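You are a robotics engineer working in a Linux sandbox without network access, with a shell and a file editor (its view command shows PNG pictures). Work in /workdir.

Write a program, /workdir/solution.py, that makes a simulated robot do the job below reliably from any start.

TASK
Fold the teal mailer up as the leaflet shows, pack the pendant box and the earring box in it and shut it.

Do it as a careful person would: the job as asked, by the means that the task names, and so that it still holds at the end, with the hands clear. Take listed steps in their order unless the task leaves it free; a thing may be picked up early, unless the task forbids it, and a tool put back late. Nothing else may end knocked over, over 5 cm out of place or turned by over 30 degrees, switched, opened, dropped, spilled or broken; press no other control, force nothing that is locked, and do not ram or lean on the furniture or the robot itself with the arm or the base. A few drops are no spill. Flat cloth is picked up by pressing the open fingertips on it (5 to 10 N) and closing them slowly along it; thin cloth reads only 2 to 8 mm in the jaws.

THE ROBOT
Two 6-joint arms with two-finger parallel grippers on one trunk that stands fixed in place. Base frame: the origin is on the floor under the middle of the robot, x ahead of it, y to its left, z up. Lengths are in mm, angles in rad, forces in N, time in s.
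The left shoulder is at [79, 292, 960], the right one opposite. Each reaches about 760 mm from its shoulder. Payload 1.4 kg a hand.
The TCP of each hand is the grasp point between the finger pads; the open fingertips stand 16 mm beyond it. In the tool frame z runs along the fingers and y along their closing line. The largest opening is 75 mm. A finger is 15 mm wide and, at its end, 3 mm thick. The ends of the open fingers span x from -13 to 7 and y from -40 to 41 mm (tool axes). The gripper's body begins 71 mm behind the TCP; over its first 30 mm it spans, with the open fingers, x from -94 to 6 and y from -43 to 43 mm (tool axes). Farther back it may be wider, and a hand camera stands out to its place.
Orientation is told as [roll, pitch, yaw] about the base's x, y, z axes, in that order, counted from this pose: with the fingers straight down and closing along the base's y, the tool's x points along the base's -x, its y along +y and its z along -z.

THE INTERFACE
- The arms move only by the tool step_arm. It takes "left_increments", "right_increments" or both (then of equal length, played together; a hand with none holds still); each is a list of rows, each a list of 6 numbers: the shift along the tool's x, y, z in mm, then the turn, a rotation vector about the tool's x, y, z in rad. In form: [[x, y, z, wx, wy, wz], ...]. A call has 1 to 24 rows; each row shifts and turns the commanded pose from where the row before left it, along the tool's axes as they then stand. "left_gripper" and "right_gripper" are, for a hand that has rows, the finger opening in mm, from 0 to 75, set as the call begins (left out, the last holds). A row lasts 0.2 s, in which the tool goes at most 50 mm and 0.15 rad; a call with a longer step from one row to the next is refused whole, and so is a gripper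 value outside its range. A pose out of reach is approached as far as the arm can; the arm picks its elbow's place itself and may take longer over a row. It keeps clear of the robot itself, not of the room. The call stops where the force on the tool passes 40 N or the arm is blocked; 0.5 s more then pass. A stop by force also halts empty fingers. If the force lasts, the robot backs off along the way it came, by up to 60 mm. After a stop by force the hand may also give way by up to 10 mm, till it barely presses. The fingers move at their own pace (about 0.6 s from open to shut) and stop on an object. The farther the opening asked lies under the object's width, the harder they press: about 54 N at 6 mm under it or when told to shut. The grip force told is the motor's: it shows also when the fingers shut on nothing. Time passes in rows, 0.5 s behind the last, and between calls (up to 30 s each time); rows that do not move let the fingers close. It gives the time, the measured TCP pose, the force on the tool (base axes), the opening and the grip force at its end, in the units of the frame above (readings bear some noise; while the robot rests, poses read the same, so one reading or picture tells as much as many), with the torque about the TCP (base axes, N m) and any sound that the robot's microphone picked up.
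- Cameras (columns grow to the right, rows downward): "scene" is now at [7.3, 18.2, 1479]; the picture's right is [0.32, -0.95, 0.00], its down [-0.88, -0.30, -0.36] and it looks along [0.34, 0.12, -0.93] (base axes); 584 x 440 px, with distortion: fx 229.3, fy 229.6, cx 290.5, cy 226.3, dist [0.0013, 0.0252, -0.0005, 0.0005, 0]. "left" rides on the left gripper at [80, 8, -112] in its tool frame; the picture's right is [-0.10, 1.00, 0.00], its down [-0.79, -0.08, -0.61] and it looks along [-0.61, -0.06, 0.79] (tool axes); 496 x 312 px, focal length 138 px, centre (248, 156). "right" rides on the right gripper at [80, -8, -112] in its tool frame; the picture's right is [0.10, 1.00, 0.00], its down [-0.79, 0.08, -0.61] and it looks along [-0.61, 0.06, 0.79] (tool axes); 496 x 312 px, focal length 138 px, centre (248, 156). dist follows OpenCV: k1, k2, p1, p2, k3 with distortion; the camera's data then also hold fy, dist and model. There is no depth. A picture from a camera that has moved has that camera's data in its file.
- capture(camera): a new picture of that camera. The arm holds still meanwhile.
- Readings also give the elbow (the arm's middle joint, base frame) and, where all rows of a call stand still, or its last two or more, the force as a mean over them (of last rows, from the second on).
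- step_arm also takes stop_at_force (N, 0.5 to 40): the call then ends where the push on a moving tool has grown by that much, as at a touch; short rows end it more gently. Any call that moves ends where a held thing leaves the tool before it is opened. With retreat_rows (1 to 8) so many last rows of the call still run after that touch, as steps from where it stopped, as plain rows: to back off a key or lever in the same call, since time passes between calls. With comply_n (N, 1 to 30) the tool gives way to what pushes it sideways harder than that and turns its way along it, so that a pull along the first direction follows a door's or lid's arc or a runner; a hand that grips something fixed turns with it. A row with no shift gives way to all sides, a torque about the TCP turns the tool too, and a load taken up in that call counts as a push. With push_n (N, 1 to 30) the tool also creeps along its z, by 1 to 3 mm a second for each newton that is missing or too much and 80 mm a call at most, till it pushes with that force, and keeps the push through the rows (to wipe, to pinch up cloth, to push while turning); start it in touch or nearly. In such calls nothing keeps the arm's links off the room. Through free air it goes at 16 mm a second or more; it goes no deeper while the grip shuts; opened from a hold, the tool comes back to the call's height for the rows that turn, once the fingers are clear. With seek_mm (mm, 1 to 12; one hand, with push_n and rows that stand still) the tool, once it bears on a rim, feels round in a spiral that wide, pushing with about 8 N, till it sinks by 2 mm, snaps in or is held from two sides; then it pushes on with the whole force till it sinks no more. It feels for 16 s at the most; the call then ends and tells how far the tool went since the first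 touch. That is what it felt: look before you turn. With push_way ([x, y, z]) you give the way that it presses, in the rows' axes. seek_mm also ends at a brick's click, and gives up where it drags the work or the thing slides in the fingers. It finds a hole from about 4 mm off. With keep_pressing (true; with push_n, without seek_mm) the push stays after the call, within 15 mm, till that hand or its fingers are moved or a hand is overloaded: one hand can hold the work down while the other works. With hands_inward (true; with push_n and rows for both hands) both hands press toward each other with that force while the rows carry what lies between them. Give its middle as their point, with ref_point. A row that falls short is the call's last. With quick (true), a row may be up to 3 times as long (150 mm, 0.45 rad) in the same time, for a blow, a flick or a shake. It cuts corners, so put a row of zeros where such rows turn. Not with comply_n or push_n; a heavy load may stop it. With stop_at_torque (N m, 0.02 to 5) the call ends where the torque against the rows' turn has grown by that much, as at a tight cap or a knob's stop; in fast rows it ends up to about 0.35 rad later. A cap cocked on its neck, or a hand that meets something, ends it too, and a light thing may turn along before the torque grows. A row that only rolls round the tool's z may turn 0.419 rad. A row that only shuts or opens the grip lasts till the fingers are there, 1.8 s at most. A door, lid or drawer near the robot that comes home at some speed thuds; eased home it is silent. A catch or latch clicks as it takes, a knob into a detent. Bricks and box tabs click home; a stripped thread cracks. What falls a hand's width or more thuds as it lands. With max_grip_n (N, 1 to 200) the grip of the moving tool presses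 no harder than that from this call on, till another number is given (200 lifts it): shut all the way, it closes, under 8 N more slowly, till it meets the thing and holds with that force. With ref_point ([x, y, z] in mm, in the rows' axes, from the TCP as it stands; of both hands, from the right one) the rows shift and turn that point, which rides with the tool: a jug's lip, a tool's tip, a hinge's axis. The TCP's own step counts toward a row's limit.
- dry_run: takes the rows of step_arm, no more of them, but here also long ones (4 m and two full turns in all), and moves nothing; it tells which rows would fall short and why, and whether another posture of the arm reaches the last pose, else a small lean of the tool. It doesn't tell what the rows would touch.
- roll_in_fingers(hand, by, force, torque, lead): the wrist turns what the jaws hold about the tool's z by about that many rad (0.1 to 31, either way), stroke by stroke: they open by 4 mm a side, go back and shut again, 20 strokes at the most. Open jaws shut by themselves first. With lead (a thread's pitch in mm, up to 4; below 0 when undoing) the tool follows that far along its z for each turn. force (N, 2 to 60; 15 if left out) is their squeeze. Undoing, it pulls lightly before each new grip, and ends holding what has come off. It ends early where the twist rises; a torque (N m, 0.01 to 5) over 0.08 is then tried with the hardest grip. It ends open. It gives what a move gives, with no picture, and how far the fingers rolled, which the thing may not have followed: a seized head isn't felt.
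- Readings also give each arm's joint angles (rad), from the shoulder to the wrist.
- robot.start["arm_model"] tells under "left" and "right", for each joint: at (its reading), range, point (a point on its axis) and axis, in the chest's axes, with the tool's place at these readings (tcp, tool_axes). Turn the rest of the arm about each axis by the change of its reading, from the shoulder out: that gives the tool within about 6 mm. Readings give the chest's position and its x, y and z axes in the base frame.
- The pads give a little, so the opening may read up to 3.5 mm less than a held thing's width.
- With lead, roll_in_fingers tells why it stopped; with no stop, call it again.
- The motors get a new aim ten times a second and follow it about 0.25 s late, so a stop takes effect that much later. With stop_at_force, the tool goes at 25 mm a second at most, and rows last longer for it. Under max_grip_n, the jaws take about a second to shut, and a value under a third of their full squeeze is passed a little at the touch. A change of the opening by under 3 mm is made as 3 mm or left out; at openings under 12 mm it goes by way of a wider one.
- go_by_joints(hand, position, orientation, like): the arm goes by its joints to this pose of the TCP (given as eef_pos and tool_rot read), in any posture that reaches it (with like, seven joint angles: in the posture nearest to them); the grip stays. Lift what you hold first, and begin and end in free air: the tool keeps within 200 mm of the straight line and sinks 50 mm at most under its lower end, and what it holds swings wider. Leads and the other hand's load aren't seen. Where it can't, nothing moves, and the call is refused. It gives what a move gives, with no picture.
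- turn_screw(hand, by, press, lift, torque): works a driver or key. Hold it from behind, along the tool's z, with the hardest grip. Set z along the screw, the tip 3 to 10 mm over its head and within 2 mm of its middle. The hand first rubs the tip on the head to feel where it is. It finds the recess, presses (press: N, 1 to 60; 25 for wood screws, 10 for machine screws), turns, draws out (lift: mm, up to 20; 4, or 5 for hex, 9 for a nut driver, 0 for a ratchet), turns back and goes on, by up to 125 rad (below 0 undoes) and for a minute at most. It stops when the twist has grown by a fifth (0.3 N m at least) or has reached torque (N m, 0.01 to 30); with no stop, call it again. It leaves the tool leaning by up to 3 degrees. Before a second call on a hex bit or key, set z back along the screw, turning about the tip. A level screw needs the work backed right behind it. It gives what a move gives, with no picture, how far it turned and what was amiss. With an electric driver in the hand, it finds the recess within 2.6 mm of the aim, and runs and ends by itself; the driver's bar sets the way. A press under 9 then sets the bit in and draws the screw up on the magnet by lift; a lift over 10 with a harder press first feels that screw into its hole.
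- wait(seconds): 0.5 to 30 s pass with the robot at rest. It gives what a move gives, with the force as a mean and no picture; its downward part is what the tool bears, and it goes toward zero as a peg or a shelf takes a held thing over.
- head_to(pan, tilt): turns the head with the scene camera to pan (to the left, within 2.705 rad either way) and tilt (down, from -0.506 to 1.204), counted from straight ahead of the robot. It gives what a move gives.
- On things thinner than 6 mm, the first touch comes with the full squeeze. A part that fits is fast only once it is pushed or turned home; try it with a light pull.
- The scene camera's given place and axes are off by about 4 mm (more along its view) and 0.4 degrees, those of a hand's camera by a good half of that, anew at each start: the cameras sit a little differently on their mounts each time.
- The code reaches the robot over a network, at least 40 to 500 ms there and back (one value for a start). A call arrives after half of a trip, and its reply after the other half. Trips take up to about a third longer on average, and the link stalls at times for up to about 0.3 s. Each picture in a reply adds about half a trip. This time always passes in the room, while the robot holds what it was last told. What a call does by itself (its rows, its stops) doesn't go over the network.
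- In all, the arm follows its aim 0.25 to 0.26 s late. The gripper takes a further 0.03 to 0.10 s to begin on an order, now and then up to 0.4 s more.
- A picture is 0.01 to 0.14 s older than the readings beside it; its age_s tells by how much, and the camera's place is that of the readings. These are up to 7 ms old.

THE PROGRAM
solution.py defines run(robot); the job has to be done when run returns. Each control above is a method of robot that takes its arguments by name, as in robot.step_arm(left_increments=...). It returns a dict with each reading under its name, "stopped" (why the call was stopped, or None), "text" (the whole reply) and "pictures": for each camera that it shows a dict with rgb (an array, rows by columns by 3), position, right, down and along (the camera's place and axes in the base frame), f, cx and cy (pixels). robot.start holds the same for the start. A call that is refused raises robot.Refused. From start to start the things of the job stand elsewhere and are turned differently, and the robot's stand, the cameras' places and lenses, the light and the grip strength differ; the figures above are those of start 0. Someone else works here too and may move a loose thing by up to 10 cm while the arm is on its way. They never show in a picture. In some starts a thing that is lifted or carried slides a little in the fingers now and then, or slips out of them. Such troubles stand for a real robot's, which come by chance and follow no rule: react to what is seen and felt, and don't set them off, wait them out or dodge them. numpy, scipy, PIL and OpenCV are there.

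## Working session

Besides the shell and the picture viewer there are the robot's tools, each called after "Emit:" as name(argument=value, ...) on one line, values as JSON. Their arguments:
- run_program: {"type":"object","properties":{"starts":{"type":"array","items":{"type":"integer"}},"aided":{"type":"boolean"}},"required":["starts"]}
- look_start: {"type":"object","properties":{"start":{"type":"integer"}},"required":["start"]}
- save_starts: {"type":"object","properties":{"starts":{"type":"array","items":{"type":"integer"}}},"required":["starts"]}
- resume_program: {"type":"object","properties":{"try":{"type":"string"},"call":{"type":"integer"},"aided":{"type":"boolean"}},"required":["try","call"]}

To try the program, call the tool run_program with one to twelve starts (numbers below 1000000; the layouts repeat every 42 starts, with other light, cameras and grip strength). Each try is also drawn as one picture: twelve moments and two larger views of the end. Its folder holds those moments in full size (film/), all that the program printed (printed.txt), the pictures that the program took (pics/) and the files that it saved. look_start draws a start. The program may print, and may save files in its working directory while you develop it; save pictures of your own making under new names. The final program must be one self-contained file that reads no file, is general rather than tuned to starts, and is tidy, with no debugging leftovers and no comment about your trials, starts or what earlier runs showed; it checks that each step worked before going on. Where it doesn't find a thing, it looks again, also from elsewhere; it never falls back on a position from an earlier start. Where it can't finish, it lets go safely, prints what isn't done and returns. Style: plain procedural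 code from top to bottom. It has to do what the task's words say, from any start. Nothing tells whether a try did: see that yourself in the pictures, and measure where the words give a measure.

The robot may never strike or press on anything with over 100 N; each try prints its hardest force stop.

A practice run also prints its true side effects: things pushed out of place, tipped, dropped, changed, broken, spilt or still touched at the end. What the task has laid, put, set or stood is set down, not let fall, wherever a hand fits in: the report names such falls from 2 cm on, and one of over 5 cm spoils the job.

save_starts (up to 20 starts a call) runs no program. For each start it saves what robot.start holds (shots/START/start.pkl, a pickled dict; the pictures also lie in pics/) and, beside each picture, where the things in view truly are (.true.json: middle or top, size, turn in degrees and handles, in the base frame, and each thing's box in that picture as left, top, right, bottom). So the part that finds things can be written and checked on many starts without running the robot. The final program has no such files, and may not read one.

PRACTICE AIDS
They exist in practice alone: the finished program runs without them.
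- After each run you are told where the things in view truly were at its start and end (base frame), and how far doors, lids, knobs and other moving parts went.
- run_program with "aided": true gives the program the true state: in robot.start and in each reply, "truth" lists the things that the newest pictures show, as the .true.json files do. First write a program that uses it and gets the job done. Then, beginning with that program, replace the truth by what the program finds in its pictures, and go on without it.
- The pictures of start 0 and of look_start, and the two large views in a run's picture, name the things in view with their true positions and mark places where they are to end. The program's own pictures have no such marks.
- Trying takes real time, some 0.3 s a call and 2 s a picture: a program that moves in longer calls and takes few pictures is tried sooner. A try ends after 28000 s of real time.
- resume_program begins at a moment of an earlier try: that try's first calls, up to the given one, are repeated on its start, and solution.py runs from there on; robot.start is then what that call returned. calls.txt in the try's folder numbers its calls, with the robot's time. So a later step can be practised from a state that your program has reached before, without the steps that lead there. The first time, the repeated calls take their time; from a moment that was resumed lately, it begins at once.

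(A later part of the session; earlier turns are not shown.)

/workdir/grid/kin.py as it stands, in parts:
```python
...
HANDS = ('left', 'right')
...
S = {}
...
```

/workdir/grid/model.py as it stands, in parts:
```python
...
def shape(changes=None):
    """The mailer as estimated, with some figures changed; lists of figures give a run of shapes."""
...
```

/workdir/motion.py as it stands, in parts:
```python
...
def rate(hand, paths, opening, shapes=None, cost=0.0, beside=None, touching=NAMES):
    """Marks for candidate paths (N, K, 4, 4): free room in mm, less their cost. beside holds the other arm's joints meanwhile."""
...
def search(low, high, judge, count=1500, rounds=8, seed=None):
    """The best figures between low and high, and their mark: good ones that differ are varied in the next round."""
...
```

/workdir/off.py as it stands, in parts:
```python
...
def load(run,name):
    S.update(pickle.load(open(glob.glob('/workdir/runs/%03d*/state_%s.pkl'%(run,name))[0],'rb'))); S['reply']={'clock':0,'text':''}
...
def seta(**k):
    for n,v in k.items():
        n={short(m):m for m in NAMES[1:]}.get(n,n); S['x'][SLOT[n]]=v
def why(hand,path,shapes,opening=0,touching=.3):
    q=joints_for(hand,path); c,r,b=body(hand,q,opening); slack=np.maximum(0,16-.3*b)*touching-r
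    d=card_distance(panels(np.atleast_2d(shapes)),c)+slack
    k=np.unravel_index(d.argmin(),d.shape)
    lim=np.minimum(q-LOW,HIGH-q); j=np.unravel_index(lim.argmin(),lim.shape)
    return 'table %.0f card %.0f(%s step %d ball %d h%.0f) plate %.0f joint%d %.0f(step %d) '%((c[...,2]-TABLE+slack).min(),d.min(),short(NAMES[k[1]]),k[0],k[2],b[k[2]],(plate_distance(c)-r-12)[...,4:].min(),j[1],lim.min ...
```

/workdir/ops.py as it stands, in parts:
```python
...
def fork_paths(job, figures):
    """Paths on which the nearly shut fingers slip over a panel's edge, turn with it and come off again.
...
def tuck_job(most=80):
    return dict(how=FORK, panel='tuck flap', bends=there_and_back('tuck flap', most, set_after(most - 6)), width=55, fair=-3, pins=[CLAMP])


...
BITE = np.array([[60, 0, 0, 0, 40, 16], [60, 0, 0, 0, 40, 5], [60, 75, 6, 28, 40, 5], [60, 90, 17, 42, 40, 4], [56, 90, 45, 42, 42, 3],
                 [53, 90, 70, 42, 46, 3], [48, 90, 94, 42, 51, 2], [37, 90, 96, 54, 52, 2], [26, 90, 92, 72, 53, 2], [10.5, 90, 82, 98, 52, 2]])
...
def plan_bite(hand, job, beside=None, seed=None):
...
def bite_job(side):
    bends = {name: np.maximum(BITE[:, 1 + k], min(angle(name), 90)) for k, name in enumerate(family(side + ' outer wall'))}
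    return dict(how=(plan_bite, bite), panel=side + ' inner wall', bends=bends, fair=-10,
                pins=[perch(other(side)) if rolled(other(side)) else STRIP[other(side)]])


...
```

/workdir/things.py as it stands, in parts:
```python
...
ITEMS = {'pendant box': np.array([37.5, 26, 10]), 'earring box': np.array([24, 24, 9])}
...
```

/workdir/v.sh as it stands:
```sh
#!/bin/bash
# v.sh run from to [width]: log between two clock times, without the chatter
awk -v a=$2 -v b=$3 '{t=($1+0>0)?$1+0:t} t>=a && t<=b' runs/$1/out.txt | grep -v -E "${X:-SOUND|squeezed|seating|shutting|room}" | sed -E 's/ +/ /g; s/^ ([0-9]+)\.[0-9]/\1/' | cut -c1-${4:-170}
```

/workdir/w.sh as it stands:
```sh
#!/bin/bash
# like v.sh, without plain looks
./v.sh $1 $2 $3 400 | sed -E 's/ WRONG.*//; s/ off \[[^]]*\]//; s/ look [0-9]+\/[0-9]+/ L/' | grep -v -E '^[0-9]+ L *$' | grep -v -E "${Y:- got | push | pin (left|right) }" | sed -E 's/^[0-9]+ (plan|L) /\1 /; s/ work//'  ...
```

```bash
cd /workdir; export OMP_NUM_THREADS=1 OPENBLAS_NUM_THREADS=1; cat > tmp/t1.py <<'EOF'
import sys; sys.path.insert(0,'/workdir')
from off import *
import time
S.update(pickle.load(open('/workdir/runs/079_start2/state_509.pkl','rb'))); S['reply']={'clock':0,'text':''}
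for n in ITEMS: S['things'].pop(n,None)
print(S['x'][:22])
def plan_fork2(hand, job, beside=None, seed=None):
    shapes = shape(job['bends'])[[0, *range(len(job['bends'][job['panel']])), -1]]
    def judge(figures):
        paths, depth = fork_paths(job, figures)
        cost = 0.6 * np.maximum(np.abs(depth - 28).max(1) - 3, 0) + 0.03 * np.abs(figures[:, 1] - figures[:, 2]) + 0.01 * np.abs(figures[:, 1])
        return rate(hand, paths, 20, shapes, cost, beside, [job['panel']])
    figures, mark = search([-1, -130, -130, 18, -58], [1, 130, 130, 42, 58], judge, 4000, 9, seed)
    return mark, figures, fork_paths(job, figures[None])[0][0, 1:-1]
for place in ((420,45,-78),(420,45,-60),(380,45,-78),(460,45,-78),(420,0,-78),(420,90,-78),(420,45,-95)):
  S['x'][:3]=place
  out=[]
  for hand in HANDS:
    for most,lid in ((120,0),(120,-15)):
        job=tuck_job(most); job['bends']['lid']=np.array([0,.3,.6,.9,1,.6,0])*lid
        m,f,p=plan_fork2(hand,job)
        out.append('%s l%d: %.0f %s'%(hand[0],lid,m,np.round(f)))
  print(place,' | '.join(out))
EOF
time python3 tmp/t1.py
```

```text
[439.   64.8 -76.3  85.8  87.9  -0.9   2.5  90.   90.   90.9  84.3  95.9  -6.9  90.   90.   91.1  81.7  98.    0.5   0.1  -0.2   0.1]
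(420, 45, -78) l l0: -34 [-1. 69. 91. 21. 57.] | l l-15: 5 [ 1. 91. 90. 24. 50.] | r l0: -27 [  0. -79. -80.  32. -52.] | r l-15: 10 [ -1. -84. -84.  29. -47.]
(420, 45, -60) l l0: -95 [ 0. 94. 91. 18.  9.] | l l-15: -57 [  1.  30.  25.  18. -58.] | r l0: -809 [ 1. 32. 39. 22. 58.] | r l-15: -809 [ 1. 28. 34. 36. 27.]
(380, 45, -78) l l0: -58 [-0. 70. 91. 25. 53.] | l l-15: -33 [-1. 68. 88. 35. 57.] | r l0: -28 [  1. -82. -87.  38. -58.] | r l-15: -2 [ -1. -85. -87.  25. -43.]
(460, 45, -78) l l0: -13 [ 1. 83. 91. 22. 43.] | l l-15: 13 [ 1. 87. 90. 33. 50.] | r l0: -55 [  0. -67. -62.  40.  23.] | r l-15: -38 [  1. -70. -47.  42.  18.]
(420, 0, -78) l l0: -31 [ 1. 93. 88. 19. 34.] | l l-15: 7 [ 0. 93. 90. 29. 49.] | r l0: -70 [  1. -73. -72.  42.  42.] | r l-15: -19 [  1. -69. -71.  42. -43.]
(420, 90, -78) l l0: -35 [-0. 81. 89. 33. 58.] | l l-15: -27 [-1. 56. 88. 36. 54.] | r l0: 8 [ -0. -84. -89.  32. -53.] | r l-15: 13 [ -0. -80. -80.  28. -47.]
(420, 45, -95) l l0: -68 [ -1.  75.  77.  42. -21.] | l l-15: -12 [-1. 68. 72. 39. 52.] | r l0: -22 [ -1. -85. -91.  19. -46.] | r l-15: 9 [ -1. -92. -92.  39. -50.]
real	1m15.821s
user	1m11.286s
sys	0m3.976s
```

```bash
cd /workdir; grep -n -i -E "click" runs/077*/out.txt | head -5; echo; X="SOUND|room" ./v.sh 079_start27 950 1130 170 | grep -v -E " (push|got|pin) " | sed -E 's/ WRONG.*//' | head -60; grep -E "slide " runs/079_start*/out.txt | grep -v == | sed -E 's/runs.079_start//; s/.out.txt//; s/ +/ /g' | cut -c1-110
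```

```text
 peek lfe 90 lbe 90 low 90 liw 15
958 look 266/347 lfe 85 lbe 86 low 47
958 == 515 roll the left wall
971 look 173/189
983 look 126/152 rwt 0 
 peek bw 93 lbe 88
997 look 135/191 bw 88
997 plan left front wall work 13, same pin
While trying to roll the left wall: no free way for the left hand.
1012.1 look 146/187 lbe 86 at 432,36,742,-72 t0
1024.1 look 287/329
1024.1 == 550 roll the left wall
1034.0 look 118/143
1054.6 look 163/196
 peek fw 93 lfe 88
1067.3 look 230/277 fw 89 lfe 85
1067.3 plan left left inner wall work -15, same pin
1067.3 plan left left inner wall work -14, same pin
1084.2 look 112/136 low 45
1101.5 look 106/164
1101.5 bite left [ 0.9 36.7 -5.8 7.8 38.1]
 peek lfe 90 lbe 90 low 90 lwt 14 liw 42 llw 63
 peek bw 70 lwt 35 liw 125
1121.2 squeezed 11.2 16.7 (-88 0 16|y90 l38>-90) [1.1, -0.2, -0.1]
 peek lwt 53
1124.2 squeezed 8.3 41.8 (-90 -0 16|y90 l38>-90) [-1.2, 0.2, 0.7]
 peek lwt 56 liw 123
1128.2 seating 11.2 18.7 (-92 -4 13|y89 l35>-80) [-2.9, 6.5, 18.8]
 peek bw 69
0: 61.8 slide [363.1 41.1 -72.7] [300.5 72.6 -38.5] -10.2 14.7 14.7
0:While trying to slide the blank within reach: a hand met something.
0:While trying to slide the blank within reach: a hand met something.
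0:While trying to slide the blank within reach: a hand met something.
1: 54.9 slide [395. 45. -69.] [351.1 30.3 -41.8] 1.3 14.6 14.7
11: 70.1 slide [396.7 59.4 -67.5] [351.7 81.4 -58.7] -10.2 14.7 14.4
11:While trying to slide the blank within reach: a hand met something.
11: 130.5 slide [394.5 57.2 -67.5] [348.8 80.4 -58.8] -11.2 14.7 14.7
2: 58.4 slide [350.8 63.3 -65.8] [352. 105.6 -69.5] -6.8 14.6 14.7
2: 375.5 slide [422. 54.7 -78.2] [379.3 60.8 -70.7] -11.4 14.7 14.0
2:1181.5 slide [420. 45. -78.] [399.7 42.7 -78.1] 77.2 2.5 4.1
20: 67.5 slide [382.4 31.2 -70.5] [395.5 -17.2 -42.7] -10.7 13.8 14.0
20: 715.8 slide [420. 45. -78.] [412.6 31.7 -72.4] 69.4 12.7 13.7
27: 63.5 slide [399.6 59. -67. ] [438.3 110.3 -31.7] -9.3 3.8 14.2
27: 290.9 slide [398.2 60.2 -68.4] [400.9 50.7 -66.6] 0.1 14.7 14.7
27: 575.0 slide [422.5 49.4 -77.3] [415.6 46. -70.2] -9.9 12.9 12.4
29: 53.9 slide [399.5 63.9 -70.1] [426.4 67.5 -60.6] -10.9 12.5 14.7
29: 312.1 slide [399. 60. -67.5] [417. 62.9 -57.8] -11.0 13.2 14.7
29: 423.5 slide [419.9 55.7 -78.2] [411.4 59.2 -70.7] -10.1 10.0 11.3
3: 67.9 slide [353.2 72.5 -63.3] [357.9 119.7 -60.4] -10.6 14.6 14.7
3: 451.8 slide [421.4 50. -77.5] [393.2 53.7 -69.4] -11.1 14.4 11.4
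3: 880.2 slide [421.9 54.2 -78. ] [418.7 49.7 -75.5] -6.1 14.7 14.3
3:1384.2 slide [420. 45. -78.] [429.4 57.7 -70.8] 59.8 5.3 9.2
3:1778.9 slide [420. 45. -78.] [406.3 42.5 -78.3] 41.7 -6.4 1.3
34: 63.5 slide [396. 55.9 -69. ] [387.7 80.9 -59.1] -10.6 10.8 14.2
34: 300.2 slide [402.9 48.2 -68.1] [413.5 48. -66.2] -0.1 14.3 14.7
34: 537.0 slide [420. 45. -78.] [409.6 46. -70.4] -10.4 5.3 12.5
39: 67.2 slide [393.7 62. -68. ] [405.3 70.2 -64.8] -10.5 14.7 14.7
39: 283.9 slide [390. 56.2 -66.5] [406.1 58.6 -60.4] 6.6 14.5 14.7
39: 553.9 slide [420. 45. -78.] [402.1 50.8 -70.1] 23.9 14.2 14.5
41: 59.4 slide [415.2 68.8 -65.6] [425.8 96.9 -69.7] -10.1 14.7 14.7
41: 328.9 slide [410.6 72.3 -69.4] [426.7 68.1 -62.8] -10.8 14.0 14.7
41: 529.7 slide [420.8 77.7 -75.8] [411. 66.3 -70.1] 2.9 14.6 12.8
41: 740.8 slide [422.2 80.3 -78. ] [419.7 75.9 -75. ] -1.4 14.4 14.4
41:1283.7 slide [420. 45. -78.] [407.4 65.7 -75.8] 2.6 -1.8 -13.9
41:1317.3 slide [420. 45. -78.] [396.4 54.3 -80.2] 3.8 -7.2 -12.6
41:1352.7 slide [420. 45. -78.] [409.9 46.6 -74.2] 2.9 -6.6 -12.7
41:1385.0 slide [420. 45. -78.] [ 376.8 43.9 -112.4] 7.4 -107.4 -23.9
41:1407.0 slide [420. 45. -78.] [ 464.7 87.5 -111.5] -1.0 -8.6 -788.9
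41:1430.3 slide [420. 45. -78.] [ 309.6 -160.9 -108.1] 19.5 -313.8 -878.2
5: 57.8 slide [362.1 65.8 -79.1] [382.9 129.9 -81.5] -11.0 13.9 14.7
5: 150.7 slide [368.9 83.9 -75.5] [366.6 73. -77.9] -8.3 14.7 14.7
5: 176.9 slide [369.5 92. -75. ] [368.1 83.4 -76.9] -5.7 14.7 14.7
5: 278.2 slide [369.3 83. -76.5] [375.5 86.6 -74.4] -0.6 14.7 14.7
5: 489.3 slide [384.1 67.9 -85.4] [374.8 81.3 -82.2] 2.7 14.3 14.2
```

```bash
cd /workdir; export OMP_NUM_THREADS=1 OPENBLAS_NUM_THREADS=1; grep -h -E "plan (left|right) (left|right) inner wall" runs/079_start*/out.txt | sed -E 's/.*plan (.)[a-z]+ [a-z]+ inner wall work/\1/; s/, same pin//' | tr '\n' ';' | cut -c1-700; echo; cat > tmp/t2.py <<'EOF'
import sys; sys.path.insert(0,'/workdir')
from off import *
S.update(pickle.load(open('/workdir/runs/079_start27/state_550.pkl','rb'))); S['reply']={'clock':0,'text':''}
print(S['x'][:22])
seta(fw=88,bw=88)
job=bite_job('left'); m,f,p=plan_bite('left',job); sh=shape(job['bends'])
print(m,f)
for part in ([0,2,3],[4,5],[6,7,8]): print(why('left',p[part],sh[part],BITE[part[1],0]))
seta(llw=0,l=0)
for hand in HANDS:
  if hand=='right': seta(low=90,lwt=81,liw=99,row=47,riw=15,rfe=85,rbe=85)
  for yaw in (-66,-78,-90):
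    out=[]
    for x in (400,420,440):
      for y in (10,45,80):
        S['x'][:3]=x,y,yaw
        out.append('%.0f'%plan_bite(hand,bite_job(hand))[0])
      out.append('|')
    print(hand,yaw,' '.join(out))
EOF
time python3 tmp/t2.py
```

```text
l -6;r -29;r -5 pin 14;l -5;r -57;r -5 pin 14;l -15;l -14 pin 14;l -14;l -14 pin 14;l -25 pin 13;l -23 pin 14;l -2 pin 14;l 2;l 5;l -9;l -6 pin 14;l -5;l -6;l -2;l 5;l 6;l 6;l 2;l -5;r -37;r -5 pin 14;l -5;r -10;r -6 pin 14;l -6;r -56;r -4 pin 13;l -5;l -15;l -14 pin 14;l -14;l -14 pin 14;l 6;l 7;l 7;l 7;

[428.5  43.4 -72.7  72.4  85.3   0.9   2.1  86.8  87.6  41.3   1.5  20.7  56.4  86.7  87.   -0.9   3.5   7.9  -1.2   0.    0.    0.1]
-15.580114037878861 [ 0.2 38.5 -7.2  7.3 36.8]
table 43 card 4(liw step 1 ball 13 h2) plate 0 joint2 12(step 0) leaflet 269 board 287
table 44 card 3(liw step 0 ball 13 h2) plate 41 joint2 38(step 0) leaflet 317 board 266
table 16 card -1(low step 0 ball 44 h38) plate 45 joint2 51(step 2) leaflet 310 board 269
left -66 -7 -9 -14 | -8 -8 -8 | -5 -6 -5 |
left -78 -6 -5 -5 | -5 -6 -5 | -5 -5 -5 |
left -90 -5 -5 -5 | -5 -5 -5 | -5 -5 -5 |
right -66 -6 -5 -6 | -6 -6 -5 | -5 -6 -5 |
right -78 -5 -6 -6 | -5 -5 -6 | -5 -5 -5 |
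right -90 -6 -5 -5 | -6 -5 -6 | -6 -6 -5 |
real	1m44.896s
user	1m34.267s
sys	0m8.371s
```

```bash
cd /workdir; for s in 27; do Y="xxxx" ./w.sh 079_start$s 470 950 110 | grep -v -E "fold the (right|left) (front|back) ear" | cut -c1-700; done; echo; for s in 2 3 5 20 29 34 39 41; do echo -n "$s: "; grep -o -E "llw -?[0-9]+( |$)|== [0-9]+ (flatten|roll the left|fold the back)" runs/079_start$s/out.txt | sed -E 's/llw //; s/== [0-9]+ //; s/ the//' | tr '\n' ' ' | tr -s ' ' | cut -c1-220; echo; done
```

```text
477 got (-98 175 5|y74 l62>174)(-78 144 78|y51 l83>163)(-78 47 124|y42 l68>174) [2.8, 4.2, 0.3] |  peek bw 91 l 7 llw 17 at 417,40,741,-64 t0 | L bw 44 l 1 | 
484 == 278 fold the back wall | plan left lid 2 pin 4 | plan left lid 7 pin 3 | 518 pin right (148 -0 0|y-2 l29>-1) [-3.0, 0.5, 18.3] | 524 push left (-61 114 51|y67 l82>156) (-61 56 81|y54 l51>155) (-61 -20 36|y33 l23>101) | 539 got (-60 114 50|y66 l82>156)(-60 57 82|y53 l52>155)(-55 -17 44|y33 l22>106) [3.3, 2.9, 16.5] |  peek fw 64 bw 150 l 10 lfe -13 lbe -31 llw 2 rbe -31 at 414,39,741,-63 t0 | L bw 88 l 5 lbe -17 llw 9 rbe -17 | 
546 == 305 flatten the lid wing | plan left left lid wing 14, same pin | 555 fork left [ 0.8 -35.6 -35.1 20.5 -9.2] (-101 49 125|y14 l54>-166) (-102 56 125|y-6 l54>174) | 567 got (-98 67 125|y-34 l54>146) (-98 65 125|y-34 l54>146) [-3.3, -0.5, 1.7] 5.4 2.7 |  peek bw 83 llw -26 | 570 stopped: stopped in row 8 (left hand): the held thing left the tool; the commanded pose is now the measure | L bw 88 l 4 llw -4 | 
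575 == 322 slide the tray within reach | 575 slide [422.5 49.4 -77.3] [415.6 46. -70.2] -9.9 12.9 12.4 | L fw 71 | 589 pin right (134 5 1|y-16 l27>-15) [2.7, -0.5, 12.2] | L lfe -18 llw -1 | 605 pin left (-129 -28 4|y130 l22>-49) [-0.7, 1.3, 9.0] | L at 415,38,741,-67 t0 | L at 421,40,741,-74 t0 | 
616 == 351 slide the tray within reach | 
909 == 488 roll the left wall | plan left left outer wall 14 pin 14 | L at 433,42,741,-72 t0 | 934 pin right (37 -7 -0|y93 l10>-89) [2.5, 1.0, 20.4] | 941 push left (-177 3 5|y97 l61>-166) (-148 3 45|y95 l61>-157) (-95 3 53|y77 l51>-157) | 

2: 50 18 14 fold back 20 fold back 16 flatten -29 -8 roll left roll left 155 87 89 88 

3: 50 8 59 11 fold back 58 19 fold back 21 fold back 14 flatten -27 -5 roll left roll left roll left 150 85 88 88 

5: 50 14 fold back 16 fold back 7 12 flatten 67 35 roll left roll left roll left roll left 29 roll left roll left 26 roll left roll left 25 26 roll left 24 26 26 

20: 45 12 52 15 fold back 43 fold back fold back 48 fold back fold back 6 20 flatten -23 -10 -6 roll left roll left roll left roll left 150 86 87 89 88 

29: 47 17 fold back 19 fold back fold back 11 16 flatten -27 -5 roll left roll left roll left roll left roll left roll left roll left roll left roll left -4 

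34: 47 15 fold back 22 fold back 9 15 flatten -27 -7 roll left roll left 141 80 164 94 93 

39: 47 14 fold back 17 fold back fold back 12 flatten -33 -11 -12 

41: 38 11 fold back fold back fold back fold back fold back 42 fold back 14 fold back 12 flatten -26 -4 roll left roll left roll left roll left 140 78 156 88 88 
```

```bash
cd /workdir; X="SOUND|room" ./v.sh 079_start27 616 960 150 | grep -E "==|llw|push|plan" | sed -E 's/ off \[[^]]*\]//' | cut -c1-135 | head -40; echo; t=$(grep "flatten" runs/079_start5/out.txt | head -1 | awk '{print int($1)}'); ./v.sh 079_start5 $((t-4)) $((t+32)) 170
```

```text
616 == 351 slide the tray within reach
616 == 351 fold the left back ear
616 plan left left back ear work 11 pin 8
631 look 100/129 bw 78 llw -4 WRONG lfe 31(-18) lbe 2(-17)
646 push left (-127 53 18|y78 l57>164) (-96 19 25|y81 l54>-163) (-59 36 21|y104 l41>-93)
 peek bw 69 lbe 133 llw 105 at 427,39,741,-77 t0
665 == 375 fold the left back ear
665 plan left left back ear work -5 pin -18
665 plan left left back ear work -5 pin -7
708 look 119/174 llw 57 WRONG lfe 1(-18) llw 25(57) rbe -20(-16)
721 push left (-105 29 28|y102 l65>-160) (-80 27 29|y99 l64>172) (-62 38 25|y100 l72>-171)
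739 == 402 fold the left front ear
739 plan left left front ear work 7 pin 14
772 push left (-119 -84 9|y136 l44>-160) (-108 -28 29|y149 l28>-135) (-59 -39 25|y152 l41>174)
788 == 429 fold the right back ear
788 plan right right back ear work 1 pin 9
788 plan right right back ear work 1 pin 3
836 push right (120 84 5|y80 l63>-13) (109 26 26|y61 l49>-15) (58 39 21|y68 l44>-42)
852 == 457 fold the right back ear
852 plan right right back ear work 14, same pin
860 push right (111 32 27|y78 l61>-25) (82 27 29|y72 l53>-30) (61 42 24|y54 l50>-62)
874 == 472 fold the right front ear
874 plan right right front ear work 11, same pin
888 push right (119 -74 14|y-6 l46>-122) (109 -30 27|y48 l48>-72) (62 -38 25|y124 l38>-3)
909 == 488 roll the left wall
909 plan left left outer wall work 14 pin 14
941 push left (-177 3 5|y97 l61>-166) (-148 3 45|y95 l61>-157) (-95 3 53|y77 l51>-157)
958 == 515 roll the left wall
958 plan left back wall work 11 pin 14

465 look 94/153 bw 86 l 2 lbe -11 llw 12 rbe -12 WRONG rfe 9(-30) rbe -4(-12) riw 19(13)
465 == 292 flatten the lid wing
465 plan left left lid wing work 13, same pin
473 look 66/82 WRONG l -4(1) rfe 9(-30) rbe -4(-12) riw 19(13)
473 fork left [ 0.5 -52.8 -52.8 24. 0.1] (-105 51 116|y17 l36>-171) (-105 60 115|y-4 l38>167)
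483 got (-103 66 117|y-32 l40>139) (-101 71 114|y-32 l40>140) [-3.0, 1.2, 3.2] 4.1 0.0
 peek bw 30 l 52 lbe -3 llw 67 rbe -3
489 look 103/168 bw 49 l 28 lbe -7 llw 35 rbe -7 off [-1.2 1.1 -0.4] WRONG bw 87(49) l -6(28) lbe -12(-7) llw -10(35) rfe 59(-30) rwt -3(1) riw 18(13)
489 == 308 slide the tray within reach
489 slide [384.1 67.9 -85.4] [374.8 81.3 -82.2] 2.7 14.3 14.2
```

```bash
cd /workdir; cat > st.sh <<'EOF'
#!/bin/bash
# st.sh RUNPREFIX: tries per stage and troubles
for d in runs/$1_start*; do echo -n "${d##*start}: "; grep -E "==|While|Not done|Traceback|END|folded" $d/out.txt | sed -E 's/^ *[0-9.]+ == [0-9]+ //; s/While trying to [^:]*: (.*)/!\1/; s/fold the //; s/^ *([0-9]+)\.[0-9] END.*/END\1/; s/the //g; s/ within reach//; s/^Not done.*/NOTDONE/' | awk '{ if ($0 ~ /^!/) {o=substr($0,1,16); gsub(/ /,"_",o)} else if (NF>1) {o=""; for(i=1;i<=NF;i++) o=o substr($i,1,1)} else o=$0; if (o==p) n++; else {if (p!="") printf "%s%s ", p, (n>1?"*" n:""); p=o; n=1} } END {printf "%s\n", p}' | cut -c1-${2:-330}; done
EOF
chmod +x st.sh; ./st.sh 079 260; for s in 2 3 5 20 27 29 34 39 41; do echo -n "$s: "; awk '/== .*front wall/{f=1} /== .*back wall/{exit} f' runs/079_start$s/out.txt | grep -o -E "lever (left|right)|push (left|right)| fw -?[0-9]+( |$)|stopped" | sed -E 's/ (left|right)//; s/ fw //' | tr '\n' ' ' | tr -s ' '; echo; done
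```

```text
0: fmab sb !a_hand_met_some*3 !a_pose_was_out_*8 NOTDONE T(rcl END119
1: fmab sb*2 riw liw llw*8 NOTDONE END328
11: fmab sb !a_hand_met_some sb*2 riw liw llw*8 NOTDONE END458
2: fmab sb*2 riw liw llw fw*2 bw*2 flw st*2 lbe lfe rbe rfe rlw*2 rrw*2 fb pb !no_room_for_rig pb*2 rlw*2 llw sl*4 !hands_cannot_ge sl*3 !hands_cannot_ge sl Tmifpas END1333
20: fmab sb*2 riw liw llw*2 fw*6 bw*5 flw st*2 lbe*3 lfe rbe rfe rlw*3 !no_free_way_for rlw rrw*2 fb pb*5 !no_room_for_rig pb rlw*3 llw sl*4 !82.190743981098 sl !hands_cannot_ge !a_pose_was_out_*3 NOTDONE END2172
27: fmab sb*2 riw liw llw*7 fw*2 bw*2 flw st*2 lbe*2 lfe rbe*2 rfe rlw*2 !no_free_way_for rlw*2 !a_hand_met_some rlw*3 !a_hand_met_some rlw*2 NOTDONE END1559
29: fmab sb*2 riw liw llw fw*4 bw*3 flw st*2 lbe lfe rbe*3 rfe rlw*3 !a_hand_met_some rlw !no_free_way_for rlw !a_hand_met_some rlw*3 !a_hand_met_some rlw !no_free_way_for NOTDONE END1219
3: fmab sb*2 riw liw llw*2 fw*2 bw*3 flw st*2 lbe lfe rbe rfe rlw*2 !a_pose_was_out_ rlw rrw*2 !no_hand_can_get rrw !no_hand_can_get rrw*2 fb pb*9 !no_room_for_rig pb*2 rlw*3 llw sl*3 !hands_cannot_ge sl*2 !hands_cannot_ge sl*2 !hands_cannot_ge sl !hands_cannot_g
34: fmab sb*2 riw*2 liw llw fw*4 bw*2 flw st*2 lbe*2 lfe rbe rfe rlw*2 rrw*2 fb pb*6 !no_room_for_rig pb*4 rlw*3 llw*2 sl*3 !hands_cannot_ge sl !hands_cannot_ge sl !hands_cannot_ge sl !hands_cannot_ge sl*2 !hands_cannot_ge NOTDONE END1903
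39: fmab sb*2 riw liw llw fw*2 !a_hand_met_some fw*2 bw*2 !a_hand_met_some bw flw st*2 lbe*5 NOTDONE END798
41: fmab sb*2 riw liw llw*2 !no_hand_can_get llw !no_hand_can_get llw !no_hand_can_get llw !no_hand_can_get llw !no_hand_can_get llw !no_hand_can_get llw !no_hand_can_get fw*3 bw*2 !no_hand_can_get bw !no_hand_can_get bw !no_hand_can_get bw*3 flw st*2 lbe lfe rbe 
5: fmab sb*2 riw liw llw fw*7 bw*2 flw st*2 lbe lfe rbe rfe rlw*2 !a_hand_met_some rlw*3 !a_hand_met_some rlw*4 NOTDONE END1255
2: lever 48 16 push 158 91 
3: lever 50 17 push 146 86 
5: lever 50 9 push lever 59 21 push 149 88 
20: lever 50 5 lever 59 lever 56 8 lever 59 12 push 14 push 151 89 
27: lever 49 16 push 151 89 
29: lever 50 10 push push 139 80 push 147 87 
34: lever 50 15 push 81 46 push 149 90 
39: lever 50 14 push stopped stopped 16 push 150 88 
41: lever 49 13 push 82 50 push 152 88 
```

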